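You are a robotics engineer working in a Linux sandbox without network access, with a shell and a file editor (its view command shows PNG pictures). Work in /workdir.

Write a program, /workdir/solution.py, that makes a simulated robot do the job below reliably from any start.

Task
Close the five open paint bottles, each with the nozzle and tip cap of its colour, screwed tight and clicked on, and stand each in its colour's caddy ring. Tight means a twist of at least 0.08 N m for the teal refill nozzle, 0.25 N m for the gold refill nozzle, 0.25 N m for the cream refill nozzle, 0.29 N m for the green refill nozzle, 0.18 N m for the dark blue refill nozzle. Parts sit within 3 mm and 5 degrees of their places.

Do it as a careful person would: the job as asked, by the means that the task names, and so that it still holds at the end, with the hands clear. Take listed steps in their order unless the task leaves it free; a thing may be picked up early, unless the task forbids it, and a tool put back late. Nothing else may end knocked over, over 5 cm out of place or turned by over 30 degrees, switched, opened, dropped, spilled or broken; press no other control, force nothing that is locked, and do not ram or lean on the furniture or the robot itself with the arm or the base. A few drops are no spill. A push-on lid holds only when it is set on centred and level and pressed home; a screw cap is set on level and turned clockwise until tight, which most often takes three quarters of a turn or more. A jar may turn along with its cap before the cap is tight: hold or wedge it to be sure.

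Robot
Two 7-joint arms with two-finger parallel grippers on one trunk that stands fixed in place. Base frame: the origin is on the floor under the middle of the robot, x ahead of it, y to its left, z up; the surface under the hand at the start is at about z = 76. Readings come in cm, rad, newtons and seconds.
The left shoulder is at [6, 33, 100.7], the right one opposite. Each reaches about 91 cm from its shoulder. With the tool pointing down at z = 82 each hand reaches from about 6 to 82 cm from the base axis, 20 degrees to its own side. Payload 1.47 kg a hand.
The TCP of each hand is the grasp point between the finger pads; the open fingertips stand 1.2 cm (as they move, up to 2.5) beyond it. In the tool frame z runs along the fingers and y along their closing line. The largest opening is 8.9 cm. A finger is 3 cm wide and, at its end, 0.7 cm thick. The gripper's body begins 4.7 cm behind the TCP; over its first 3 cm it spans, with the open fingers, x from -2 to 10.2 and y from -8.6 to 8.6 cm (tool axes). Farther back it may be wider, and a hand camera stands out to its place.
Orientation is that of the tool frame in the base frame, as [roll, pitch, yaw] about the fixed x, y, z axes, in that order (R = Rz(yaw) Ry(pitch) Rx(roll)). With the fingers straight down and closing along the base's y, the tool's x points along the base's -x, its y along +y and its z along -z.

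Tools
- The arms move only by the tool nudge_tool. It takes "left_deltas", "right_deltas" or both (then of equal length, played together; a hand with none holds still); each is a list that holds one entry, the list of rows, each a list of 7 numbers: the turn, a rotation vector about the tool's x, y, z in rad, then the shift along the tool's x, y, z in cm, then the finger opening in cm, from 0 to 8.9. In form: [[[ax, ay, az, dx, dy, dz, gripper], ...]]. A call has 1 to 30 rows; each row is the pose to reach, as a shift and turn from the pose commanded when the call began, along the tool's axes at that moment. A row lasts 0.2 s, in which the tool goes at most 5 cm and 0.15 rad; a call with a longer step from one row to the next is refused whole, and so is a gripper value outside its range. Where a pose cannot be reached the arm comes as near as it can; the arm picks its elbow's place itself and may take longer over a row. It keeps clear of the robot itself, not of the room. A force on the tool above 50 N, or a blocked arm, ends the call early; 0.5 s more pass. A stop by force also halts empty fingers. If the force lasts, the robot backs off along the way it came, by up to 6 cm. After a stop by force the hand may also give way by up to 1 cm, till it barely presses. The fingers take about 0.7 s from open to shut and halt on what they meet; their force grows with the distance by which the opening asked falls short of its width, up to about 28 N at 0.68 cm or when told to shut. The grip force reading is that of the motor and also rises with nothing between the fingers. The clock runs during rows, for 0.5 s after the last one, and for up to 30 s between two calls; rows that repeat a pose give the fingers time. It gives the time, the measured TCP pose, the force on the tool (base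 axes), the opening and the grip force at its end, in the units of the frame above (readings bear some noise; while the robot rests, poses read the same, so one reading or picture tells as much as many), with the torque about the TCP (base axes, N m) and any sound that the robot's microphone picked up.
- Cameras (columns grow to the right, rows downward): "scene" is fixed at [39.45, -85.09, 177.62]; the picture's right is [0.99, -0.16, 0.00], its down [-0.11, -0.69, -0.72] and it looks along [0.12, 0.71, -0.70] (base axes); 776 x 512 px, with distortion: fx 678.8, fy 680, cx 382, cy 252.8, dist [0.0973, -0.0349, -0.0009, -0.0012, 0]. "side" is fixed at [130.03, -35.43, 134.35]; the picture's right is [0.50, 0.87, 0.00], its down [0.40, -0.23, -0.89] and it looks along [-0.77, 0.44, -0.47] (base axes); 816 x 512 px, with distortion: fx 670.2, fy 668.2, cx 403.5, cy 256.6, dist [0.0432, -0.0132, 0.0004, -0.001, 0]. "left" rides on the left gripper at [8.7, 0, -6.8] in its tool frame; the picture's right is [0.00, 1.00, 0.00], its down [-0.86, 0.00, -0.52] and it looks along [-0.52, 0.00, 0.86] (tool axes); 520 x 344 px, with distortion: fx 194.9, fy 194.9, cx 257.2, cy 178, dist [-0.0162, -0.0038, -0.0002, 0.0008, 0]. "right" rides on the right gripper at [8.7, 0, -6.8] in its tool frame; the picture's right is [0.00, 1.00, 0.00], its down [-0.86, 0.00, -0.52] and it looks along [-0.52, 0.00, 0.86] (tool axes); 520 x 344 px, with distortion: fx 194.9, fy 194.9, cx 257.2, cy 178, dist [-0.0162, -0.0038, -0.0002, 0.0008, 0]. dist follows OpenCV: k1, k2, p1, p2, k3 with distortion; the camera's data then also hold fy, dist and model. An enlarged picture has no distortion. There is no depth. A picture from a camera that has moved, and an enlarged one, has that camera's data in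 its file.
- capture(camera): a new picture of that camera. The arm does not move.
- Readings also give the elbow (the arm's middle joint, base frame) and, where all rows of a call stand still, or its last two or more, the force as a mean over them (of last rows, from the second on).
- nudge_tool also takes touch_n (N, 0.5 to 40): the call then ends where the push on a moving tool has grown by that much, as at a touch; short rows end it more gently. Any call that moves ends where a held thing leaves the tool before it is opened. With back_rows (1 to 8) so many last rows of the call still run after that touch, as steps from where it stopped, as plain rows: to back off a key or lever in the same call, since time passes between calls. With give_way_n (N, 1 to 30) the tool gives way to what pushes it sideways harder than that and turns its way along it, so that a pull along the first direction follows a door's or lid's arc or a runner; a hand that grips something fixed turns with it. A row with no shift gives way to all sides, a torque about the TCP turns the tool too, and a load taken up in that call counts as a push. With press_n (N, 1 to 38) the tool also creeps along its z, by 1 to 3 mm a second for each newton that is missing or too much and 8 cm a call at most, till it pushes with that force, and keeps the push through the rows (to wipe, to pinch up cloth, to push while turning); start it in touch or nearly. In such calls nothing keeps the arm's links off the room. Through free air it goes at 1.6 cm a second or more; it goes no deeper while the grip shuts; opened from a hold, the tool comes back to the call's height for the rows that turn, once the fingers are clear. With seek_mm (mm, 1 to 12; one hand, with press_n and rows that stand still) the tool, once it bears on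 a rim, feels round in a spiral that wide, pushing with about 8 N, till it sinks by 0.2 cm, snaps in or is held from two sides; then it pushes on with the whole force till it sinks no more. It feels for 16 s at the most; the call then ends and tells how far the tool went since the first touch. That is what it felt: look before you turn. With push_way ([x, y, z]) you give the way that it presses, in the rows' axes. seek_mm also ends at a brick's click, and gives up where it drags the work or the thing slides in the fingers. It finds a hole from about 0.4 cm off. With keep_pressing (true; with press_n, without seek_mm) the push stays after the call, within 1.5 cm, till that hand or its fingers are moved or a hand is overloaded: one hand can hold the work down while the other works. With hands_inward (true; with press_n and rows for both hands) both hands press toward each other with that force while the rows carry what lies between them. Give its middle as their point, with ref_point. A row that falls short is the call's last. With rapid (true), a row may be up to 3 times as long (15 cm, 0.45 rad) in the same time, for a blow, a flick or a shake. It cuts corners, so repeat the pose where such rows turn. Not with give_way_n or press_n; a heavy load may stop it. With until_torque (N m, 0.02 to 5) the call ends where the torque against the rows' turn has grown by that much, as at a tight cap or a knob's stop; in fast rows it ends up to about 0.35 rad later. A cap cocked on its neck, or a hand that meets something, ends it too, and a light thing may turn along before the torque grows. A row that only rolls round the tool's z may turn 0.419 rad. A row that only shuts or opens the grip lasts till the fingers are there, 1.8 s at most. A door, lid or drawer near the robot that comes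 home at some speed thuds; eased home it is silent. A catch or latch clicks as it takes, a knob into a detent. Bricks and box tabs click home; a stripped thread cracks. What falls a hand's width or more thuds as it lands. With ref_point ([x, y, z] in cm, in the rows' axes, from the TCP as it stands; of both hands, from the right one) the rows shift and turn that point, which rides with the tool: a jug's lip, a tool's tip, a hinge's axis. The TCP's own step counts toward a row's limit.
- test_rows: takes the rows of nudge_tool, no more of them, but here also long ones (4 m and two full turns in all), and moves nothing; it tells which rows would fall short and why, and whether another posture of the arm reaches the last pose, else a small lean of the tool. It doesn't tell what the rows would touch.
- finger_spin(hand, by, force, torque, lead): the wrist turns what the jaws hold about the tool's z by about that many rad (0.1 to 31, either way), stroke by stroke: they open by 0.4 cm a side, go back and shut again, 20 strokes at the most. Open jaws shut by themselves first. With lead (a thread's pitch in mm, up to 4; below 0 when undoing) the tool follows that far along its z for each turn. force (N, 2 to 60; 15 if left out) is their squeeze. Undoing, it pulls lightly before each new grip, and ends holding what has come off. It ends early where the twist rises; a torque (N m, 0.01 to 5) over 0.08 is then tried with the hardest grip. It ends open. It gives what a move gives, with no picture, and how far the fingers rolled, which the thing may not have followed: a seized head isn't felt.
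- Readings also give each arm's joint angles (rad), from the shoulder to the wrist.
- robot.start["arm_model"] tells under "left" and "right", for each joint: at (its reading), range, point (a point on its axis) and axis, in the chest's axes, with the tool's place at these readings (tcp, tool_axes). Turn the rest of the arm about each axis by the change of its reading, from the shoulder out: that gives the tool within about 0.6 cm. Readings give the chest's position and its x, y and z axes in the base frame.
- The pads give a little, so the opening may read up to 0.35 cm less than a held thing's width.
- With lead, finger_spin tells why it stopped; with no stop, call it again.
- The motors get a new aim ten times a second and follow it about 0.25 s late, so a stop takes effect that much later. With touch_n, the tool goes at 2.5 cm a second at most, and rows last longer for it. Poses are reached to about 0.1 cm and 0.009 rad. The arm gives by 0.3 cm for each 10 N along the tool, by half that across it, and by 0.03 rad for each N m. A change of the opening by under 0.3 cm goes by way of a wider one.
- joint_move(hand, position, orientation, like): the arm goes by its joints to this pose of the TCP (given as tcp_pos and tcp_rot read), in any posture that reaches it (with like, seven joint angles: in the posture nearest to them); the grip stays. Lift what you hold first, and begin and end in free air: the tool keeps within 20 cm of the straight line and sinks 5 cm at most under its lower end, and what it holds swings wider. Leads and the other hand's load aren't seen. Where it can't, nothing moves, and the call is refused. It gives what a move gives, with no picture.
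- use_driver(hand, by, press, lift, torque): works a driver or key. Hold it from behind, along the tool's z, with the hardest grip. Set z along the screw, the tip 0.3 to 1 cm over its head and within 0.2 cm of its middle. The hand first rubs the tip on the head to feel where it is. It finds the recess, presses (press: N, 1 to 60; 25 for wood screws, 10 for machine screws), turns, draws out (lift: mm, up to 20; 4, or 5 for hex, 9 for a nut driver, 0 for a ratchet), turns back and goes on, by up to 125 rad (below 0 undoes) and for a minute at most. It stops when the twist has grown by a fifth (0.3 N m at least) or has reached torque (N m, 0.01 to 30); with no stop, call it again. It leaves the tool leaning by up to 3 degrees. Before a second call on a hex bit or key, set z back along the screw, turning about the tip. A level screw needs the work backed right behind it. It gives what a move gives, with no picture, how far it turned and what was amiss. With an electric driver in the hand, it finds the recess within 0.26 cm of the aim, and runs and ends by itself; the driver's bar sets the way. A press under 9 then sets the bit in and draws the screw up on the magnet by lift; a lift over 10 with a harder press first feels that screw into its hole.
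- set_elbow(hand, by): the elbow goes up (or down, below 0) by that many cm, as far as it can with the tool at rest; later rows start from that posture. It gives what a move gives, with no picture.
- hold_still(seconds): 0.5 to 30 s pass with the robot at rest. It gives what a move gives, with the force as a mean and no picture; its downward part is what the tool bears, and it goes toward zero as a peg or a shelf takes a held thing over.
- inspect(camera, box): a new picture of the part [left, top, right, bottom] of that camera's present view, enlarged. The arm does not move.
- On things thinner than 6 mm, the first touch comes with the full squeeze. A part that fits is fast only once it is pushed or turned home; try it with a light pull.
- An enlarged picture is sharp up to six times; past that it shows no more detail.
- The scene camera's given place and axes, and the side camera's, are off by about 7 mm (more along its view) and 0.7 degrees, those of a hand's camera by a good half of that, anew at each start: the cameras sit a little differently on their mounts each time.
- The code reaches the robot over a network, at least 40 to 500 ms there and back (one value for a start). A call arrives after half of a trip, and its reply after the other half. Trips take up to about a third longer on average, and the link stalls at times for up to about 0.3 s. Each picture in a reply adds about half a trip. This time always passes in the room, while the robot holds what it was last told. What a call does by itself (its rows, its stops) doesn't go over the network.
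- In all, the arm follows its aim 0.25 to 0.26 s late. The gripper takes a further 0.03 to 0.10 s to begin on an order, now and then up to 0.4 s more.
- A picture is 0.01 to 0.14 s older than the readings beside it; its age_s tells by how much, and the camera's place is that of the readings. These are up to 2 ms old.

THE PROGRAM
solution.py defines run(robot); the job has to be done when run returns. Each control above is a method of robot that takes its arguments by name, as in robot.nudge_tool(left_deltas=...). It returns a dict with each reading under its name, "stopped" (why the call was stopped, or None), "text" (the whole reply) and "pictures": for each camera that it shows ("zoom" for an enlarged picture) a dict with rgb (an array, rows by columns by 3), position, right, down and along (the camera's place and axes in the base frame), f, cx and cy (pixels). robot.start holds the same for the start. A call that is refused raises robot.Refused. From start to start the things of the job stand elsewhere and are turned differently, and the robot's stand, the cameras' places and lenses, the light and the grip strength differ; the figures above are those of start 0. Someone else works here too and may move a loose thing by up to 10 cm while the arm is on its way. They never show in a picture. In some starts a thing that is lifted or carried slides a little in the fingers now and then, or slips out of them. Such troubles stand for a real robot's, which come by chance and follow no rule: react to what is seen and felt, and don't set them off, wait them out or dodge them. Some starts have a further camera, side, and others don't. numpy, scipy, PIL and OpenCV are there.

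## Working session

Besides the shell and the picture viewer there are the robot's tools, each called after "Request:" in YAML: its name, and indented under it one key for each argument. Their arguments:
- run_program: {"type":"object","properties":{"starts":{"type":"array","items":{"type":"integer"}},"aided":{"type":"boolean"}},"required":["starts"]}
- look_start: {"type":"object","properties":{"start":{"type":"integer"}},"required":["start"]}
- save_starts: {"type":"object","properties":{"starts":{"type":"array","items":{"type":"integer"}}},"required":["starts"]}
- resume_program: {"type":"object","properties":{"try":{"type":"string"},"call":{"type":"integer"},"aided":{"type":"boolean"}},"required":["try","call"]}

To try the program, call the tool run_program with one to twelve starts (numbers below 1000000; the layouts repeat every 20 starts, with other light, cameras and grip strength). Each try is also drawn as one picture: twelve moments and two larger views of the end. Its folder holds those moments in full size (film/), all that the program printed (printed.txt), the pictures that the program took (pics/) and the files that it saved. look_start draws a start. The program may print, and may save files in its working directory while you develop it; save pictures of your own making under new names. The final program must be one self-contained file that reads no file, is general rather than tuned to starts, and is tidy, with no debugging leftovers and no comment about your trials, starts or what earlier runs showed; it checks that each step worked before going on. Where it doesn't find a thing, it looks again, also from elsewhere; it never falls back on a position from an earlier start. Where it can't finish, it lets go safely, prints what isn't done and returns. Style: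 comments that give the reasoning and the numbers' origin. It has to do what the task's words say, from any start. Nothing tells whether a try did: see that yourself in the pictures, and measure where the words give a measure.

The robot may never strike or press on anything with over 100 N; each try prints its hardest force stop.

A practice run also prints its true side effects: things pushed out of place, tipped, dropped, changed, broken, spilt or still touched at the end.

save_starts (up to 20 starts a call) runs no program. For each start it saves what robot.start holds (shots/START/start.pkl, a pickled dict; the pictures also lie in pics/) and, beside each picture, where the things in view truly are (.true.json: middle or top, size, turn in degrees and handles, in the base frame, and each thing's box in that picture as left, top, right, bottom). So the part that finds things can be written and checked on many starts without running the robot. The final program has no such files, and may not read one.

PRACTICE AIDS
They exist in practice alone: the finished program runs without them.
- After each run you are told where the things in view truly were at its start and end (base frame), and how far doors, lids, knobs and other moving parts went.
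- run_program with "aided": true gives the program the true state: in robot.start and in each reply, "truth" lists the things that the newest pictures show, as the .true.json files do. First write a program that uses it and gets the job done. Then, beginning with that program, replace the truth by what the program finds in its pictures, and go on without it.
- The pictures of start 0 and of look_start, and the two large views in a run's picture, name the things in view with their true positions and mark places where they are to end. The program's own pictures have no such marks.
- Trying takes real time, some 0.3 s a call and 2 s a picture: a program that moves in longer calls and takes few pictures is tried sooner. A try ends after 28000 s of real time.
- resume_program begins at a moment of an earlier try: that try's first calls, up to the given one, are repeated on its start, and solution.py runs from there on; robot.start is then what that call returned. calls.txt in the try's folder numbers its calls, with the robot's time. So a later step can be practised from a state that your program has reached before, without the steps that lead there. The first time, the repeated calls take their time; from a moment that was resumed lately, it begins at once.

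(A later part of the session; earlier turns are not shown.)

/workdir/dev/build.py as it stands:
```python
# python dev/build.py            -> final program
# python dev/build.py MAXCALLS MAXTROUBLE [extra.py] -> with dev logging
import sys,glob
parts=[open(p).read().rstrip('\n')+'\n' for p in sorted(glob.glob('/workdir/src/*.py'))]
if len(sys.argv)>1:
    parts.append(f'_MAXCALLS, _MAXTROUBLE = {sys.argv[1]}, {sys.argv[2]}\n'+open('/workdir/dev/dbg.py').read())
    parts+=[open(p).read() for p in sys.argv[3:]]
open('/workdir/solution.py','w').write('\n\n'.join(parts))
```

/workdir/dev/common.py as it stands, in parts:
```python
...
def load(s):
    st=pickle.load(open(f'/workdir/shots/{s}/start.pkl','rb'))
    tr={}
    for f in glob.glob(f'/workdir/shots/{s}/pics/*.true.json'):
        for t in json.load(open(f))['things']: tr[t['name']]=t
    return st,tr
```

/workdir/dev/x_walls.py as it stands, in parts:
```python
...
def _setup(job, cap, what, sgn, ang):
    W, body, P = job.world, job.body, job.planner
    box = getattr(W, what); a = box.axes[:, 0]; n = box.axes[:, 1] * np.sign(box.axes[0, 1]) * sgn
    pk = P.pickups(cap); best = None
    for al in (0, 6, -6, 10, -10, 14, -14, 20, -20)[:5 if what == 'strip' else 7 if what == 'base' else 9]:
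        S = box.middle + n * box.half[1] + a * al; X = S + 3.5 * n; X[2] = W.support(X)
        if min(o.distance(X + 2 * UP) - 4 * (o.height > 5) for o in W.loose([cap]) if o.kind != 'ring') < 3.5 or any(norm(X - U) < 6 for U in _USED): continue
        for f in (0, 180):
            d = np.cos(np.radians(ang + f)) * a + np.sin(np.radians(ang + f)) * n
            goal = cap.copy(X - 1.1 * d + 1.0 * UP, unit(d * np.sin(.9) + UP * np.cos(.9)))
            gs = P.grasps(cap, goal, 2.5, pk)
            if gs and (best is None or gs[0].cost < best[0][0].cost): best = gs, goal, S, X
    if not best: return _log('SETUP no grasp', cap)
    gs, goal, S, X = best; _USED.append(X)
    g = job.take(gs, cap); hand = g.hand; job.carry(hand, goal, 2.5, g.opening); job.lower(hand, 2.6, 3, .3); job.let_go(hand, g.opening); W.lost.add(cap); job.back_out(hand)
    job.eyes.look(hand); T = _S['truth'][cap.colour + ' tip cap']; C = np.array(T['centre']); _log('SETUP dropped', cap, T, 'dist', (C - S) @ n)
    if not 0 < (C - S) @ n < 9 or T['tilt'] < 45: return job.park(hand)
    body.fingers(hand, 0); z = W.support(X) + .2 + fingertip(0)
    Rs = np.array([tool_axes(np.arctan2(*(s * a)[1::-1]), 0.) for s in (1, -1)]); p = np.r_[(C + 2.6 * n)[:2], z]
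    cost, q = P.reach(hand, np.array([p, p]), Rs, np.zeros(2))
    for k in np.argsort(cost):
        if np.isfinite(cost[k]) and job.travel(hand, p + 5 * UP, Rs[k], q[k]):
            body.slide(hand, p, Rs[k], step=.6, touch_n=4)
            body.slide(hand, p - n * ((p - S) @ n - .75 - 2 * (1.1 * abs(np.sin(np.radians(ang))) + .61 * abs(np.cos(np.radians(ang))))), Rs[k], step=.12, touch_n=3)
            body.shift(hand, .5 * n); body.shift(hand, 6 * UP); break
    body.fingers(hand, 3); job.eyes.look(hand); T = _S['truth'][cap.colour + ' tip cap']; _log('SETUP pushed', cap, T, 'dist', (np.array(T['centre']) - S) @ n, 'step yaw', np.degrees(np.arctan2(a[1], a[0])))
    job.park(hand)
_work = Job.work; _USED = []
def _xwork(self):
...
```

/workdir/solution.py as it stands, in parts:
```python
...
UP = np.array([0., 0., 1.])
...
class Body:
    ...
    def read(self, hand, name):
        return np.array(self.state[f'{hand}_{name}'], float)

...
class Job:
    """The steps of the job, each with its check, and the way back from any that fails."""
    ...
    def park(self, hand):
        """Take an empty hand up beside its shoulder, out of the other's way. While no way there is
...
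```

```bash
cd /workdir && cat dev/x_plans.py; grep -h "SETUP" runs/021_*/log.txt | cut -c1-230; grep -h -B8 "SETUP pushed" runs/021_start620/log.txt | cut -c1-330 | head -30
```

```text
_PLANS = {(69, 16, 45, 28): [('strip', 1, 0), ('base', -1, 30), ('strip', -1, 0)], (62, 6, 56, 41): [('strip', 1, 35), ('base', -1, 0), ('mat', -1, 0)], (73, 5, 57, 42): [('strip', -1, 10), ('mat', -1, 30), ('base', -1, 0)], (70, -3, 63, 25): [('strip', 1, 20), ('base', -1, 10), ('strip', -1, 50)], (67, 17, 46, 38): [('strip', 1, 0), ('base', -1, 45), ('mat', -1, 15)]}
SETUP [('strip', 1, 0), ('base', -1, 30), ('strip', -1, 0)]
SETUP dropped teal cap {'name': 'teal tip cap', 'centre': [53.5, 0.4, 77.4], 'size': [1.3, 1.3, 2.2], 'yaw': 9.0, 'tilt': 88, 'foot_top_z': [76.6, 78.3], 'n': 99} dist 3.5124934051782843
SETUP pushed teal cap {'name': 'teal tip cap', 'centre': [53.3, 0.4, 77.4], 'size': [1.3, 1.3, 2.2], 'yaw': 5.0, 'tilt': 90, 'foot_top_z': [76.7, 78.2], 'n': 107} dist 3.31251053966348 step yaw 90.75
SETUP dropped gold cap {'name': 'gold tip cap', 'centre': [65.0, 4.6, 77.4], 'size': [1.3, 1.3, 2.2], 'yaw': -157.0, 'tilt': 88, 'foot_top_z': [76.6, 78.3], 'n': 127} dist 3.463312932601389
SETUP pushed gold cap {'name': 'gold tip cap', 'centre': [65.0, 4.6, 77.4], 'size': [1.3, 1.3, 2.2], 'yaw': -159.0, 'tilt': 88, 'foot_top_z': [76.6, 78.3], 'n': 136} dist 3.463312932601389 step yaw 104.86258510013006
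SETUP dropped green cap {'name': 'green tip cap', 'centre': [42.7, -8.9, 77.4], 'size': [1.3, 1.3, 2.2], 'yaw': -174.0, 'tilt': 88, 'foot_top_z': [76.6, 78.3], 'n': 154} dist 3.8083145714345013
SETUP pushed green cap {'name': 'green tip cap', 'centre': [42.8, -9.0, 77.4], 'size': [1.3, 1.3, 2.2], 'yaw': -175.0, 'tilt': 88, 'foot_top_z': [76.6, 78.3], 'n': 162} dist 3.709632098234241 step yaw 90.75
SETUP done
SETUP None
SETUP [('strip', 1, 35), ('base', -1, 0), ('mat', -1, 0)]
SETUP dropped gold cap {'name': 'gold tip cap', 'centre': [48.4, -27.7, 77.4], 'size': [1.3, 1.3, 2.2], 'yaw': 156.0, 'tilt': 88, 'foot_top_z': [76.6, 78.3], 'n': 100} dist 3.1273955572302206
SETUP pushed gold cap {'name': 'gold tip cap', 'centre': [47.8, -27.4, 77.4], 'size': [1.3, 1.3, 2.2], 'yaw': 158.0, 'tilt': 90, 'foot_top_z': [76.7, 78.2], 'n': 109} dist 2.5287102615832024 step yaw 90.25000000000001
SETUP dropped green cap {'name': 'green tip cap', 'centre': [54.8, -8.3, 77.4], 'size': [1.3, 1.3, 2.2], 'yaw': 173.0, 'tilt': 90, 'foot_top_z': [76.5, 78.3], 'n': 127} dist 3.705143794011616
SETUP pushed green cap {'name': 'green tip cap', 'centre': [54.8, -8.3, 77.4], 'size': [1.3, 1.3, 2.2], 'yaw': 174.0, 'tilt': 90, 'foot_top_z': [76.5, 78.3], 'n': 136} dist 3.705143794011616 step yaw -89.69803031152628
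SETUP dropped teal cap {'name': 'teal tip cap', 'centre': [25.7, -4.0, 0.6], 'size': [1.3, 1.3, 2.2], 'yaw': 26.0, 'tilt': 90, 'foot_top_z': [-0.3, 1.5], 'n': 154} dist 10.612413756814654
SETUP done
SETUP None
SETUP [('strip', -1, 10), ('mat', -1, 30), ('base', -1, 0)]
SETUP dropped dark blue cap {'name': 'dark blue tip cap', 'centre': [48.9, -28.9, 77.4], 'size': [1.3, 1.3, 2.2], 'yaw': 15.0, 'tilt': 90, 'foot_top_z': [76.7, 78.2], 'n': 96} dist 3.2191860465116307
SETUP pushed dark blue cap {'name': 'dark blue tip cap', 'centre': [49.9, -28.7, 77.4], 'size': [1.3, 1.3, 2.2], 'yaw': -165.0, 'tilt': 90, 'foot_top_z': [76.7, 78.2], 'n': 104} dist 2.2191860465116307 step yaw 89.99999999999999
SETUP dropped green cap {'name': 'green tip cap', 'centre': [45.7, 13.7, 0.6], 'size': [1.3, 1.3, 2.2], 'yaw': -87.0, 'tilt': 88, 'foot_top_z': [-0.2, 1.5], 'n': 122} dist 1.134786641929203
SETUP pushed green cap {'name': 'green tip cap', 'centre': [45.7, 13.7, 0.6], 'size': [1.3, 1.3, 2.2], 'yaw': -87.0, 'tilt': 88, 'foot_top_z': [-0.2, 1.5], 'n': 130} dist 1.134786641929203 step yaw 89.99999999999999
SETUP dropped teal cap {'name': 'teal tip cap', 'centre': [66.0, -9.3, 77.4], 'size': [1.3, 1.3, 2.2], 'yaw': -174.0, 'tilt': 90, 'foot_top_z': [76.5, 78.3], 'n': 148} dist 3.2680183754532766
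SETUP pushed teal cap {'name': 'teal tip cap', 'centre': [66.0, -9.4, 77.4], 'size': [1.3, 1.3, 2.2], 'yaw': -175.0, 'tilt': 90, 'foot_top_z': [76.5, 78.3], 'n': 157} dist 3.2682154407631088 step yaw -89.88708982150122
SETUP done
SETUP [('strip', 1, 20), ('base', -1, 10), ('strip', -1, 50)]
SETUP dropped dark blue cap {'name': 'dark blue tip cap', 'centre': [54.4, -13.4, 77.4], 'size': [1.3, 1.3, 2.2], 'yaw': -8.0, 'tilt': 88, 'foot_top_z': [76.6, 78.3], 'n': 97} dist 3.4299999999999216
SETUP pushed dark blue cap {'name': 'dark blue tip cap', 'centre': [54.3, -13.3, 77.4], 'size': [1.3, 1.3, 2.2], 'yaw': -10.0, 'tilt': 90, 'foot_top_z': [76.5, 78.3], 'n': 106} dist 3.32999999999992 step yaw 89.99999999999999
SETUP dropped teal cap {'name': 'teal tip cap', 'centre': [62.0, -16.9, 77.4], 'size': [1.3, 1.3, 2.2], 'yaw': -175.0, 'tilt': 88, 'foot_top_z': [76.6, 78.3], 'n': 125} dist 3.463210043160867
SETUP pushed teal cap {'name': 'teal tip cap', 'centre': [62.1, -16.9, 77.4], 'size': [1.3, 1.3, 2.2], 'yaw': -176.0, 'tilt': 88, 'foot_top_z': [76.6, 78.3], 'n': 133} dist 3.363444950486699 step yaw 86.07200466680814
SETUP dropped cream cap {'name': 'cream tip cap', 'centre': [43.7, -29.1, 77.4], 'size': [1.3, 1.3, 2.2], 'yaw': -143.0, 'tilt': 90, 'foot_top_z': [76.5, 78.3], 'n': 149} dist 3.67000000000008
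SETUP pushed cream cap {'name': 'cream tip cap', 'centre': [44.4, -28.6, 77.4], 'size': [1.3, 1.3, 2.2], 'yaw': -143.0, 'tilt': 88, 'foot_top_z': [76.6, 78.3], 'n': 158} dist 2.9700000000000846 step yaw 89.99999999999999
SETUP done
SETUP None
SETUP None
SETUP None
SETUP [('strip', 1, 0), ('base', -1, 45), ('mat', -1, 15)]
SETUP trouble the fingers did not close on the cream cap
SETUP dropped gold cap {'name': 'gold tip cap', 'centre': [59.6, 31.8, 77.4], 'size': [1.3, 1.3, 2.2], 'yaw': -145.0, 'tilt': 90, 'foot_top_z': [76.5, 78.3], 'n': 108} dist 3.9354009211112215
SETUP pushed gold cap {'name': 'gold tip cap', 'centre': [59.7, 31.8, 77.4], 'size': [1.3, 1.3, 2.2], 'yaw': -146.0, 'tilt': 90, 'foot_top_z': [76.5, 78.3], 'n': 116} dist 3.8354015211015713 step yaw 89.80152309425968
SETUP dropped green cap {'name': 'green tip cap', 'centre': [41.4, 18.0, 76.6], 'size': [1.3, 1.3, 2.2], 'yaw': 25.0, 'tilt': 90, 'foot_top_z': [75.7, 77.5], 'n': 136} dist 3.3032277710110876
SETUP pushed green cap {'name': 'green tip cap', 'centre': [41.3, 18.0, 76.6], 'size': [1.3, 1.3, 2.2], 'yaw': 26.0, 'tilt': 88, 'foot_top_z': [75.8, 77.5], 'n': 144} dist 3.403227771011089 step yaw 89.99999999999999
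SETUP done
#100 t137 nudge r 1r [0. 0. 0. 0. 0. 0. 0.]  -> [52.01 -1.02 83.17] F [-0.2, -0.2, 0.3] T 0.02 g 0.04 q7 -0.668  
#101 t140 nudge r 7r [ 0.39 -0.11  0.35 -0.14  4.47  0.51  0.  ]  -> [56.06  0.34 84.41] F [0.5, 0.6, 1.3] T -0.01 g 0.04 q7 -0.716  
#102 t142 nudge r 10r [-0.    0.    0.    0.01  0.02  4.99  0.  ] {'touch_n': 4} -> [56.12  0.39 79.41] F [0.0, -0.1, -0.2] T -0.04 g 0.04 q7 -0.688  
#103 t146 nudge r 18r [-0.    0.    0.   -0.   -2.08 -0.    0.  ] {'touch_n': 3} -> [55.01  0.41 79.52] F [1.2, 0.9, 0.3] T 0.0 g 0.04 q7 -0.674 stopped in row 12 (right hand): the force on the tool changed by as much as was asked; the 
  #   off commanded [0.99 0.06 0.07]
#104 t146 nudge r 2r [ 0.   0.   0.  -0.   0.5 -0.   0. ]  -> [55.42  0.35 79.39] F [-0.3, -0.1, -0.9] T -0.01 g 0.04 q7 -0.668  
#105 t148 nudge r 4r [ 0.    0.    0.   -0.   -0.04 -6.    0.  ]  -> [55.43  0.39 85.47] F [1.1, -0.3, -0.7] T -0.02 g 0.04 q7 -0.709  
#106 t149 nudge r 1r [0. 0. 0. 0. 0. 0. 3.]  -> [55.44  0.38 85.47] F [0.0, 0.4, 0.6] T 0.01 g 3.02 q7 -0.709  
SETUP pushed teal cap {'name': 'teal tip cap', 'centre': [53.3, 0.4, 77.4], 'size': [1.3, 1.3, 2.2], 'yaw': 5.0, 'tilt': 90, 'foot_top_z': [76.7, 78.2], 'n': 107} dist 3.31251053966348 step yaw 90.75
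--
#129 t201 nudge l 18r [-0.15 -0.17 -1.48  0.19 -0.08 -0.68  0.  ]  -> [62.52  4.16 83.69] F [0.0, 0.1, -0.5] T 0.0 g 0.0 q7 1.377  
#130 t205 nudge l 18r [ 0.15 -0.16 -1.48 -0.05  0.18 -0.69  0.  ]  -> [62.36  3.9  84.4 ] F [-0.2, 0.1, -0.1] T -0.01 g 0.0 q7 2.608  
#131 t208 nudge l 10r [-0.    0.    0.    0.01  0.01  5.    0.  ] {'touch_n': 4} -> [62.4   3.97 79.4 ] F [0.2, 0.0, 0.2] T 0.02 g 0.0 q7 2.621  
#132 t211 nudge l 28r [-0.    0.    0.   -0.01  3.15  0.    0.  ] {'touch_n': 3} -> [63.51  4.28 79.52] F [-1.2, 1.7, 1.7] T 0.03 g 0.0 q7 2.611 stopped in row 14 (left hand): the force on the tool changed by as much as was asked; the  
  #   off commanded [-1.9  -0.46  0.14]
#133 t212 nudge l 2r [ 0.   0.   0.   0.  -0.5  0.   0. ]  -> [63.02  4.17 79.4 ] F [-0.6, 0.3, 0.0] T 0.01 g 0.0 q7 2.62  
#134 t214 nudge l 4r [ 0.    0.    0.   -0.02 -0.   -6.    0.  ]  -> [63.04  4.14 85.35] F [-0.5, 0.1, -0.9] T 0.0 g 0.0 q7 2.583  
#135 t215 nudge l 1r [0. 0. 0. 0. 0. 0. 3.]  -> [63.05  4.17 85.37] F [-0.5, 0.2, -0.6] T -0.02 g 2.99 q7 2.583  
SETUP pushed gold cap {'name': 'gold tip cap', 'centre': [65.0, 4.6, 77.4], 'size': [1.3, 1.3, 2.2], 'yaw': -159.0, 'tilt': 88, 'foot_top_z': [76.6, 78.3], 'n': 136} dist 3.463312932601389 step yaw 104.86258510013006
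--
#155 t258 nudge l 1r [0. 0. 0. 0. 0. 0. 0.]  -> [42.83 -7.68 81.85] F [0.7, 0.2, -0.6] T 0.01 g 0.0 q7 -0.469  
#156 t260 nudge l 3r [-0.   -0.11  0.    1.46  2.89 -2.37  0.  ]  -> [40.05 -8.97 84.37] F [-0.8, 0.5, 0.8] T -0.02 g 0.0 q7 -0.387  
#157 t262 nudge l 10r [-0.   -0.    0.   -0.01  0.02  5.    0.  ] {'touch_n': 4} -> [39.9  -8.95 79.31] F [-1.0, 0.3, -0.4] T 0.04 g 0.0 q7 -0.337  
#158 t265 nudge l 20r [-0.   -0.    0.    0.   -2.23 -0.01  0.  ] {'touch_n': 3} -> [41.06 -8.95 79.41] F [-0.5, -0.9, 0.1] T -0.03 g 0.0 q7 -0.356 stopped in row 12 (left hand): the force on the tool changed by as much as was asked; the  
  #   off commanded [-1.12 -0.03  0.03]
#159 t266 nudge l 2r [ 0.   0.   0.  -0.   0.5 -0.   0. ]  -> [40.56 -8.93 79.42] F [-0.2, 0.4, 0.4] T 0.03 g 0.0 q7 -0.347  
#160 t268 nudge l 4r [ 0.    0.    0.    0.02 -0.   -6.    0.  ]  -> [40.51 -8.92 85.29] F [0.1, 1.1, -0.8] T -0.01 g 0.0 q7 -0.41  
#161 t269 nudge l 1r [0. 0. 0. 0. 0. 0. 3.]  -> [40.49 -8.93 85.31] F [1.2, -0.4, 0.7] T -0.02 g 3.01 q7 -0.41  
SETUP pushed green cap {'name': 'green tip cap', 'centre': [42.8, -9.0, 77.4], 'size': [1.3, 1.3, 2.2], 'yaw': -175.0, 'tilt': 88, 'foot_top_z': [76.6, 78.3], 'n': 162} dist 3.709632098234241 step yaw 90.75
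```

```bash
cd /workdir && python - <<'EOF'
s=open('dev/x_walls.py').read()
i=s.index("    if not 0 < (C - S) @ n < 9"); j=s.index("_work = Job.work")
s=s[:i]+"    job.park(hand)\n"+s[j:]
s=s.replace("X = S + 3.5 * n;","X = S + (.15 + 1.1 * abs(np.sin(np.radians(ang))) + .61 * abs(np.cos(np.radians(ang)))) * n;")
s=s.replace("for f in (0, 180):","for f, up in product((0, 180), (1., 1.6)):").replace("+ 1.0 * UP","+ up * UP").replace("if gs and (best is None or gs[0].cost < best[0][0].cost): best = gs, goal, S, X","if gs: gs[0].cost += 3 * up\n            if gs and (best is None or gs[0].cost < best[0][0].cost): best = gs, goal, S, X")
open('dev/x_walls2.py','w').write(s)
open('dev/x_plans2.py','w').write("_PLANS = {(69, 16, 45, 28): [('strip', 1, 0), ('base', -1, 0)], (62, 6, 56, 41): [('strip', 1, 30), ('base', -1, 0)], (73, 5, 57, 42): [('strip', 1, 0), ('base', -1, 25)], (70, -3, 63, 25): [('strip', 1, 10), ('base', -1, 5)]}\n")
EOF
cat dev/x_walls2.py | head -22; python dev/build.py 1900 0 dev/x_plans2.py dev/x_walls2.py; python -c "import ast;ast.parse(open('solution.py').read())"; rm -rf runs/01[45]_*/m runs/00[89]_*/pics; df -h /workdir | tail -1
```

```text
# experiment: on some layouts first topple caps near steps and push them against these, then do the job
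def _setup(job, cap, what, sgn, ang):
    W, body, P = job.world, job.body, job.planner
    box = getattr(W, what); a = box.axes[:, 0]; n = box.axes[:, 1] * np.sign(box.axes[0, 1]) * sgn
    pk = P.pickups(cap); best = None
    for al in (0, 6, -6, 10, -10, 14, -14, 20, -20)[:5 if what == 'strip' else 7 if what == 'base' else 9]:
        S = box.middle + n * box.half[1] + a * al; X = S + (.15 + 1.1 * abs(np.sin(np.radians(ang))) + .61 * abs(np.cos(np.radians(ang)))) * n; X[2] = W.support(X)
        if min(o.distance(X + 2 * UP) - 4 * (o.height > 5) for o in W.loose([cap]) if o.kind != 'ring') < 3.5 or any(norm(X - U) < 6 for U in _USED): continue
        for f, up in product((0, 180), (1., 1.6)):
            d = np.cos(np.radians(ang + f)) * a + np.sin(np.radians(ang + f)) * n
            goal = cap.copy(X - 1.1 * d + up * UP, unit(d * np.sin(.9) + UP * np.cos(.9)))
            gs = P.grasps(cap, goal, 2.5, pk)
            if gs: gs[0].cost += 3 * up
            if gs and (best is None or gs[0].cost < best[0][0].cost): best = gs, goal, S, X
    if not best: return _log('SETUP no grasp', cap)
    gs, goal, S, X = best; _USED.append(X)
    g = job.take(gs, cap); hand = g.hand; job.carry(hand, goal, 2.5, g.opening); job.lower(hand, 2.6, 3, .3); job.let_go(hand, g.opening); W.lost.add(cap); job.back_out(hand)
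    job.eyes.look(hand); T = _S['truth'][cap.colour + ' tip cap']; C = np.array(T['centre']); _log('SETUP dropped', cap, T, 'dist', (C - S) @ n)
    job.park(hand)
_work = Job.work; _USED = []
def _xwork(self):
    c = [t for t in self.body.state['truth'] if t['name'] == 'bottle caddy'][0]['centre']
/dev/vda        252G  3.8G   78G   5% /
```

Request:
run_program:
  starts: [640,645,649,651,652,654]
  aided: true

```text
start 640: the program ran to its end; ended at 1962 s after 898 calls; force stops 0; side effects: none; picture: runs/022_start640/film.png
truly, at the start (base frame, cm): bottle caddy middle [69.4, 15.6, 79.0], turned 105.0 degrees; teal refill bottle middle [56.0, 22.1, 82.9], turned -92.0 degrees; gold refill bottle middle [64.5, 53.0, 82.9], turned -89.0 degrees; cream refill bottle middle [72.3, 37.0, 82.9], turned 41.0 degrees; green refill bottle middle [44.6, 27.9, 82.9], turned 81.0 degrees; dark blue refill bottle middle [43.5, 38.3, 82.9], turned -29.0 degrees; teal refill nozzle middle [42.0, 0.9, 78.9], turned -135.0 degrees; teal tip cap middle [46.2, -27.2, 77.1], turned 78.0 degrees; gold refill nozzle middle [65.9, -17.1, 78.9], turned -105.0 degrees; gold tip cap middle [53.9, -13.6, 77.9], turned 42.0 degrees; cream refill nozzle middle [72.1, -13.1, 78.9], turned -113.0 degrees; cream tip cap middle [42.8, -24.3, 77.1], turned 93.0 degrees; green refill nozzle middle [56.1, -18.0, 78.9], turned -137.0 degrees; green tip cap middle [48.1, 21.7, 77.9], turned -177.0 degrees; dark blue refill nozzle middle [58.7, 13.7, 78.9], turned 145.0 degrees; dark blue tip cap middle [47.0, 1.2, 78.7], turned -12.0 degrees
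truly, at the end (base frame, cm): bottle caddy middle [69.5, 15.6, 79.0], turned 105.0 degrees; teal refill bottle middle [72.6, 4.0, 84.1], turned -161.0 degrees; gold refill bottle middle [71.0, 9.8, 84.1], turned -87.0 degrees; cream refill bottle middle [69.5, 15.6, 84.1], turned 31.0 degrees; green refill bottle middle [67.9, 21.3, 84.1], turned 137.0 degrees; dark blue refill bottle middle [66.3, 27.1, 84.1], turned 14.0 degrees; teal refill nozzle middle [72.6, 4.0, 91.2], turned -10.0 degrees; teal tip cap middle [72.6, 4.0, 92.8], turned -123.0 degrees; gold refill nozzle middle [71.0, 9.8, 91.2], turned 153.0 degrees; gold tip cap middle [71.0, 9.8, 92.8], turned 94.0 degrees; cream refill nozzle middle [69.5, 15.6, 91.2], turned 89.0 degrees; cream tip cap middle [69.5, 15.6, 92.8], turned -156.0 degrees; green refill nozzle middle [67.9, 21.3, 91.2], turned -89.0 degrees; green tip cap middle [67.9, 21.3, 92.8], turned -117.0 degrees; dark blue refill nozzle middle [66.3, 27.1, 91.2], turned 45.0 degrees; dark blue tip cap middle [66.3, 27.1, 92.8], turned 91.0 degrees
All five bottles are closed and in their rings.
calls 898 real 2715 cpu 127

start 645: the program ran to its end; ended at 2035 s after 1071 calls; force stops 0; side effects: none; picture: runs/022_start645/film.png
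truly, at the start (base frame, cm): bottle caddy middle [62.2, 6.1, 79.0], turned -90.0 degrees; teal refill bottle middle [46.8, 12.0, 82.9], turned -95.0 degrees; gold refill bottle middle [68.1, 39.8, 82.9], turned -80.0 degrees; cream refill bottle middle [66.1, 31.4, 82.9], turned -122.0 degrees; green refill bottle middle [55.8, 41.4, 82.9], turned 103.0 degrees; dark blue refill bottle middle [37.7, 5.8, 82.9], turned 56.0 degrees; teal refill nozzle middle [48.1, -12.0, 78.9], turned -161.0 degrees; teal tip cap middle [41.1, -1.8, 77.9], turned 44.0 degrees; gold refill nozzle middle [66.2, -30.9, 78.9], turned 108.0 degrees; gold tip cap middle [54.8, -24.8, 77.9], turned -157.0 degrees; cream refill nozzle middle [61.5, -13.8, 78.9], turned 26.0 degrees; cream tip cap middle [44.5, -18.3, 78.7], turned -8.0 degrees; green refill nozzle middle [55.8, -1.1, 78.9], turned -7.0 degrees; green tip cap middle [45.0, 0.7, 77.9], turned 118.0 degrees; dark blue refill nozzle middle [51.5, -39.5, 78.1], turned -73.0 degrees; dark blue tip cap middle [39.8, 13.4, 77.9], turned -155.0 degrees
truly, at the end (base frame, cm): bottle caddy middle [62.2, 6.1, 79.0], turned -90.0 degrees; teal refill bottle middle [62.1, 18.1, 84.1], turned -56.0 degrees; gold refill bottle middle [62.2, 12.2, 84.1], turned -71.0 degrees; cream refill bottle middle [62.2, 6.1, 84.1], turned -61.0 degrees; green refill bottle middle [62.2, 0.1, 84.1], turned 50.0 degrees; dark blue refill bottle middle [62.3, -5.9, 84.1], turned 34.0 degrees; teal refill nozzle middle [62.1, 18.1, 91.2], turned -115.0 degrees; teal tip cap middle [62.1, 18.1, 92.8], turned 36.0 degrees; gold refill nozzle middle [62.2, 12.2, 91.2], turned 64.0 degrees; gold tip cap middle [62.2, 12.2, 92.8], turned -173.0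 degrees; cream refill nozzle middle [62.2, 6.1, 91.2], turned -65.0 degrees; cream tip cap middle [62.2, 6.1, 92.8], turned 113.0 degrees; green refill nozzle middle [62.2, 0.1, 91.2], turned -175.0 degrees; green tip cap middle [62.2, 0.1, 92.8], turned 123.0 degrees; dark blue refill nozzle middle [62.3, -5.9, 91.2], turned -149.0 degrees; dark blue tip cap middle [62.3, -5.9, 92.8], turned 167.0 degrees
teal: the teal nozzle slipped in the fingers.
All five bottles are closed and in their rings.
calls 1071 real 2975 cpu 179

start 649: the program ran to its end; ended at 1848 s after 1028 calls; force stops 0; side effects: none; picture: runs/022_start649/film.png
truly, at the start (base frame, cm): bottle caddy middle [73.0, 5.0, 79.0], turned -90.0 degrees; teal refill bottle middle [51.8, 21.2, 82.9], turned 45.0 degrees; gold refill bottle middle [67.6, 40.3, 82.9], turned -140.0 degrees; cream refill bottle middle [75.5, 25.6, 82.9], turned 40.0 degrees; green refill bottle middle [57.2, 42.4, 82.9], turned 88.0 degrees; dark blue refill bottle middle [61.9, 5.5, 82.9], turned 53.0 degrees; teal refill nozzle middle [44.9, -4.6, 78.1], turned -29.0 degrees; teal tip cap middle [56.8, -6.3, 77.9], turned 76.0 degrees; gold refill nozzle middle [76.0, -14.6, 78.9], turned -162.0 degrees; gold tip cap middle [45.8, 5.6, 77.1], turned -104.0 degrees; cream refill nozzle middle [73.4, -19.7, 78.9], turned 127.0 degrees; cream tip cap middle [51.1, -13.4, 77.9], turned -21.0 degrees; green refill nozzle middle [62.9, -26.0, 78.9], turned 91.0 degrees; green tip cap middle [68.5, -26.6, 77.9], turned 85.0 degrees; dark blue refill nozzle middle [61.5, -17.4, 78.9], turned -5.0 degrees; dark blue tip cap middle [51.5, -35.6, 77.1], turned -41.0 degrees
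truly, at the end (base frame, cm): bottle caddy middle [73.0, 5.0, 79.0], turned -90.0 degrees; teal refill bottle middle [73.0, 16.9, 84.1], turned 97.0 degrees; gold refill bottle middle [72.9, 11.0, 84.1], turned -104.0 degrees; cream refill bottle middle [73.1, 5.0, 84.1], turned -122.0 degrees; green refill bottle middle [73.0, -1.0, 84.1], turned 35.0 degrees; dark blue refill bottle middle [73.0, -6.9, 84.1], turned 44.0 degrees; teal refill nozzle middle [73.0, 16.9, 91.2], turned -112.0 degrees; teal tip cap middle [73.0, 16.9, 92.8], turned 134.0 degrees; gold refill nozzle middle [72.9, 11.0, 91.2], turned 124.0 degrees; gold tip cap middle [72.9, 11.0, 92.8], turned -39.0 degrees; cream refill nozzle middle [73.1, 5.0, 91.2], turned -49.0 degrees; cream tip cap middle [73.1, 5.0, 92.8], turned -162.0 degrees; green refill nozzle middle [73.0, -1.0, 91.2], turned -134.0 degrees; green tip cap middle [73.0, -1.0, 92.8], turned -31.0 degrees; dark blue refill nozzle middle [73.0, -6.9, 91.2], turned 112.0 degrees; dark blue tip cap middle [73.0, -6.9, 92.8], turned -133.0 degrees
teal: the fingers did not close on the teal cap.
green: there is no way to carry the green cap on.
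All five bottles are closed and in their rings.
calls 1028 real 2791 cpu 188

start 651: the program ran to its end; ended at 1696 s after 881 calls; force stops 0; side effects: none; picture: runs/022_start651/film.png
truly, at the start (base frame, cm): bottle caddy middle [70.1, -2.6, 79.0], turned 86.0 degrees; teal refill bottle middle [44.4, 3.3, 82.9], turned 4.0 degrees; gold refill bottle middle [64.2, 36.6, 82.9], turned -48.0 degrees; cream refill bottle middle [73.8, 17.0, 82.9], turned 93.0 degrees; green refill bottle middle [62.9, 25.1, 82.9], turned 98.0 degrees; dark blue refill bottle middle [53.5, 6.2, 82.9], turned -84.0 degrees; teal refill nozzle middle [61.3, -5.6, 78.9], turned -74.0 degrees; teal tip cap middle [61.9, -11.0, 77.9], turned -10.0 degrees; gold refill nozzle middle [65.4, -37.7, 78.9], turned -4.0 degrees; gold tip cap middle [47.8, -39.7, 77.1], turned -35.0 degrees; cream refill nozzle middle [64.1, -31.3, 78.9], turned 89.0 degrees; cream tip cap middle [41.7, -38.9, 77.1], turned 67.0 degrees; green refill nozzle middle [61.0, -48.1, 78.1], turned 134.0 degrees; green tip cap middle [56.8, 12.0, 77.9], turned 120.0 degrees; dark blue refill nozzle middle [60.3, -42.9, 78.1], turned 164.0 degrees; dark blue tip cap middle [42.1, -4.2, 77.9], turned 123.0 degrees
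truly, at the end (base frame, cm): bottle caddy middle [69.3, -10.7, 79.0], turned 89.0 degrees; teal refill bottle middle [69.1, -22.8, 84.1], turned -30.0 degrees; gold refill bottle middle [69.2, -16.7, 84.1], turned -134.0 degrees; cream refill bottle middle [69.3, -10.7, 84.1], turned 111.0 degrees; green refill bottle middle [69.5, -4.7, 84.1], turned 134.0 degrees; dark blue refill bottle middle [69.5, 1.4, 84.1], turned -131.0 degrees; teal refill nozzle middle [69.1, -22.8, 91.2], turned 85.0 degrees; teal tip cap middle [69.1, -22.8, 92.8], turned 161.0 degrees; gold refill nozzle middle [69.2, -16.7, 91.2], turned 161.0 degrees; gold tip cap middle [69.2, -16.7, 92.8], turned 45.0 degrees; cream refill nozzle middle [69.3, -10.7, 91.2], turned -76.0 degrees; cream tip cap middle [69.3, -10.7, 92.8], turned -155.0 degrees; green refill nozzle middle [69.5, -4.7, 91.2], turned -4.0 degrees; green tip cap middle [69.5, -4.7, 92.8], turned -174.0 degrees; dark blue refill nozzle middle [69.5, 1.4, 91.2], turned 48.0 degrees; dark blue tip cap middle [69.5, 1.4, 92.8], turned 51.0 degrees
teal: the teal cap is the other way round.
All five bottles are closed and in their rings.
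calls 881 real 2509 cpu 157

start 652: the program ran to its end; ended at 1878 s after 861 calls; force stops 0; side effects: none; picture: runs/022_start652/film.png
truly, at the start (base frame, cm): bottle caddy middle [64.1, -5.2, 79.0], turned -91.0 degrees; teal refill bottle middle [56.0, 25.6, 82.9], turned -81.0 degrees; gold refill bottle middle [65.3, 30.9, 82.9], turned -82.0 degrees; cream refill bottle middle [69.3, 23.7, 82.9], turned -30.0 degrees; green refill bottle middle [48.3, 29.3, 82.9], turned 147.0 degrees; dark blue refill bottle middle [55.7, -7.5, 82.9], turned -94.0 degrees; teal refill nozzle middle [34.3, -34.1, 78.1], turned 73.0 degrees; teal tip cap middle [49.3, -3.1, 77.9], turned 118.0 degrees; gold refill nozzle middle [65.3, -33.3, 78.9], turned -167.0 degrees; gold tip cap middle [43.9, 6.3, 77.9], turned 74.0 degrees; cream refill nozzle middle [76.8, -11.2, 76.9], turned -84.0 degrees; cream tip cap middle [55.5, -38.3, 77.9], turned 61.0 degrees; green refill nozzle middle [49.2, -39.1, 78.9], turned -77.0 degrees; green tip cap middle [56.5, 1.2, 77.9], turned 92.0 degrees; dark blue refill nozzle middle [50.8, -16.6, 78.9], turned -134.0 degrees; dark blue tip cap middle [38.4, -29.0, 77.9], turned -144.0 degrees
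truly, at the end (base frame, cm): bottle caddy middle [64.1, -5.2, 79.0], turned -91.0 degrees; teal refill bottle middle [64.4, 6.8, 84.1], turned -158.0 degrees; gold refill bottle middle [64.3, 0.8, 84.1], turned -118.0 degrees; cream refill bottle middle [64.2, -5.3, 84.1], turned -96.0 degrees; green refill bottle middle [64.1, -11.2, 84.1], turned -15.0 degrees; dark blue refill bottle middle [63.8, -17.1, 84.1], turned -91.0 degrees; teal refill nozzle middle [64.4, 6.8, 91.2], turned -47.0 degrees; teal tip cap middle [64.4, 6.8, 92.8], turned 56.0 degrees; gold refill nozzle middle [64.3, 0.8, 91.2], turned -33.0 degrees; gold tip cap middle [64.3, 0.8, 92.8], turned 82.0 degrees; cream refill nozzle middle [64.2, -5.3, 91.2], turned 60.0 degrees; cream tip cap middle [64.2, -5.3, 92.8], turned 115.0 degrees; green refill nozzle middle [64.1, -11.2, 91.2], turned -7.0 degrees; green tip cap middle [64.1, -11.2, 92.8], turned -8.0 degrees; dark blue refill nozzle middle [63.8, -17.1, 91.2], turned 55.0 degrees; dark blue tip cap middle [63.8, -17.1, 92.8], turned -127.0 degrees
green: the green nozzle slipped in the fingers.
All five bottles are closed and in their rings.
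calls 861 real 2691 cpu 98

start 654: the program ran to its end; ended at 1805 s after 834 calls; force stops 0; side effects: none; picture: runs/022_start654/film.png
truly, at the start (base frame, cm): bottle caddy middle [73.8, -1.4, 79.0], turned 89.0 degrees; teal refill bottle middle [49.5, 47.8, 78.2], turned -175.0 degrees; gold refill bottle middle [69.7, 29.5, 82.9], turned -36.0 degrees; cream refill bottle middle [68.7, 44.2, 78.2], turned 166.0 degrees; green refill bottle middle [42.9, 9.9, 82.9], turned -34.0 degrees; dark blue refill bottle middle [48.6, 19.8, 82.9], turned 159.0 degrees; teal refill nozzle middle [62.7, -22.3, 78.9], turned -9.0 degrees; teal tip cap middle [56.2, -16.1, 77.9], turned 21.0 degrees; gold refill nozzle middle [67.0, -43.6, 76.9], turned 51.0 degrees; gold tip cap middle [49.7, 12.1, 77.9], turned -128.0 degrees; cream refill nozzle middle [69.1, -32.5, 78.9], turned -44.0 degrees; cream tip cap middle [43.4, -32.1, 77.9], turned -135.0 degrees; green refill nozzle middle [62.4, 9.9, 78.9], turned -2.0 degrees; green tip cap middle [50.7, -9.9, 77.9], turned 149.0 degrees; dark blue refill nozzle middle [45.5, -6.0, 78.9], turned -170.0 degrees; dark blue tip cap middle [54.3, -12.8, 77.9], turned -11.0 degrees
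truly, at the end (base frame, cm): bottle caddy middle [73.8, -1.4, 79.0], turned 89.0 degrees; teal refill bottle middle [73.7, -13.4, 84.1], turned -40.0 degrees; gold refill bottle middle [73.8, -7.4, 84.1], turned -104.0 degrees; cream refill bottle middle [73.8, -1.4, 84.1], turned -75.0 degrees; green refill bottle middle [74.0, 4.6, 84.1], turned -74.0 degrees; dark blue refill bottle middle [73.9, 10.5, 84.1], turned -136.0 degrees; teal refill nozzle middle [73.7, -13.4, 91.2], turned -108.0 degrees; teal tip cap middle [73.7, -13.4, 92.8], turned 78.0 degrees; gold refill nozzle middle [73.8, -7.4, 91.2], turned -111.0 degrees; gold tip cap middle [73.8, -7.4, 92.8], turned -136.0 degrees; cream refill nozzle middle [73.8, -1.4, 91.2], turned -108.0 degrees; cream tip cap middle [73.8, -1.4, 92.8], turned 28.0 degrees; green refill nozzle middle [74.0, 4.6, 91.2], turned 148.0 degrees; green tip cap middle [74.0, 4.6, 92.8], turned 122.0 degrees; dark blue refill nozzle middle [73.9, 10.5, 91.2], turned 120.0 degrees; dark blue tip cap middle [73.9, 10.5, 92.8], turned 162.0 degrees
gold: there is no way to carry the gold nozzle on.
All five bottles are closed and in their rings.
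calls 834 real 2548 cpu 97
```

```bash
cd /workdir; grep "SETUP" runs/022_*/log.txt | cut -c1-230; python - <<'EOF'
import pickle,glob,re
last=None
for f in sorted(glob.glob('/workdir/runs/022_start651/m/*.pkl')):
    d=pickle.load(open(f,'rb')); c=d['truth']['bottle caddy']
    if c['centre']!=last: print(f,d['n'],c); last=c['centre']
for f in glob.glob('/workdir/runs/022_start651/survey*.pkl'): print(f,pickle.load(open(f,'rb'))['truth']['bottle caddy'])
EOF
grep -n "g 2\.[0-3]" runs/022_*/log.txt | grep " 1r " | cut -c1-170
```

```text
runs/022_start640/log.txt:SETUP [('strip', 1, 0), ('base', -1, 0)]
runs/022_start640/log.txt:SETUP dropped teal cap {'name': 'teal tip cap', 'centre': [50.9, -19.5, 77.4], 'size': [1.3, 1.3, 2.2], 'yaw': 171.0, 'tilt': 88, 'foot_top_z': [76.6, 78.3], 'n': 99} dist 0.8903921598757362
runs/022_start640/log.txt:SETUP trouble the fingers did not close on the gold cap
runs/022_start640/log.txt:SETUP done
runs/022_start645/log.txt:SETUP [('strip', 1, 30), ('base', -1, 0)]
runs/022_start645/log.txt:SETUP dropped gold cap {'name': 'gold tip cap', 'centre': [46.0, -27.4, 77.4], 'size': [1.3, 1.3, 2.2], 'yaw': 164.0, 'tilt': 88, 'foot_top_z': [76.6, 78.3], 'n': 96} dist 1.0300074387517355
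runs/022_start645/log.txt:SETUP trouble there is no way to carry the green cap on
runs/022_start645/log.txt:SETUP done
runs/022_start649/log.txt:SETUP [('strip', 1, 0), ('base', -1, 25)]
runs/022_start649/log.txt:SETUP dropped dark blue cap {'name': 'dark blue tip cap', 'centre': [56.5, -25.6, 77.4], 'size': [1.3, 1.3, 2.2], 'yaw': -1.0, 'tilt': 90, 'foot_top_z': [76.5, 78.3], 'n': 100} dist 0.6500000000000058
runs/022_start649/log.txt:SETUP dropped green cap {'name': 'green tip cap', 'centre': [67.5, -9.0, 77.4], 'size': [1.3, 1.3, 2.2], 'yaw': 165.0, 'tilt': 90, 'foot_top_z': [76.7, 78.2], 'n': 117} dist 1.8511904164128914
runs/022_start649/log.txt:SETUP done
runs/022_start651/log.txt:SETUP [('strip', 1, 10), ('base', -1, 5)]
runs/022_start651/log.txt:SETUP dropped dark blue cap {'name': 'dark blue tip cap', 'centre': [51.5, -17.4, 77.4], 'size': [1.3, 1.3, 2.2], 'yaw': -5.0, 'tilt': 88, 'foot_top_z': [76.6, 78.3], 'n': 99} dist 0.6458281725628894
runs/022_start651/log.txt:SETUP dropped teal cap {'name': 'teal tip cap', 'centre': [62.9, -14.9, 77.4], 'size': [1.3, 1.3, 2.2], 'yaw': -123.0, 'tilt': 88, 'foot_top_z': [76.6, 78.3], 'n': 115} dist 2.67713574651123
runs/022_start651/log.txt:SETUP done
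runs/022_start652/log.txt:SETUP None
runs/022_start654/log.txt:SETUP None
/workdir/runs/022_start651/m/001.pkl 86 {'name': 'bottle caddy', 'centre': [70.1, -2.6, 79.0], 'size': [31.0, 7.6, 4.4], 'yaw': 86.0, 'tilt': 0, 'foot_top_z': [76.8, 81.2], 'n': 86}
/workdir/runs/022_start651/m/004.pkl 109 {'name': 'bottle caddy', 'centre': [68.6, -10.5, 79.0], 'size': [31.0, 7.6, 4.4], 'yaw': 86.0, 'tilt': 0, 'foot_top_z': [76.8, 81.2], 'n': 109}
/workdir/runs/022_start651/m/005.pkl 203 {'name': 'bottle caddy', 'centre': [69.3, -10.7, 79.0], 'size': [31.0, 7.6, 4.4], 'yaw': 89.0, 'tilt': 0, 'foot_top_z': [76.8, 81.2], 'n': 203}
/workdir/runs/022_start651/survey83.pkl {'name': 'bottle caddy', 'centre': [70.1, -2.6, 79.0], 'size': [31.0, 7.6, 4.4], 'yaw': 86.0, 'tilt': 0, 'foot_top_z': [76.8, 81.2], 'n': 83}
/workdir/runs/022_start651/survey200.pkl {'name': 'bottle caddy', 'centre': [69.3, -10.7, 79.0], 'size': [31.0, 7.6, 4.4], 'yaw': 89.0, 'tilt': 0, 'foot_top_z': [76.8, 81.2], 'n': 200}
runs/022_start640/log.txt:278:     #274 t500 nudge r 1r [0. 0. 0. 0. 0. 0. 0.]  -> [ 51.85 -19.62  79.67] F [0.0, 0.1, -0.6] T -0.02 g 2.18 q7 -2.391  
runs/022_start645/log.txt:1078:     #838 t1547 nudge r 1r [0. 0. 0. 0. 0. 0. 0.]  -> [ 47.41 -27.77  79.63] F [0.6, -0.7, -0.4] T 0.0 g 2.16 q7 0.447  
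runs/022_start649/log.txt:277:     #271 t401 nudge r 1r [0. 0. 0. 0. 0. 0. 0.]  -> [ 57.64 -25.54  79.51] F [-0.2, -0.2, -0.5] T -0.04 g 2.18 q7 0.291  
runs/022_start649/log.txt:1006:     #796 t1391 nudge r 1r [0. 0. 0. 0. 0. 0. 0.]  -> [66.31 -8.72 79.47] F [0.9, -0.2, -0.5] T 0.04 g 2.2 q7 0.81  
runs/022_start651/log.txt:272:     #268 t416 nudge r 1r [0. 0. 0. 0. 0. 0. 0.]  -> [ 52.78 -17.59  79.7 ] F [0.3, -1.0, 0.6] T 0.0 g 2.19 q7 -2.29  
```

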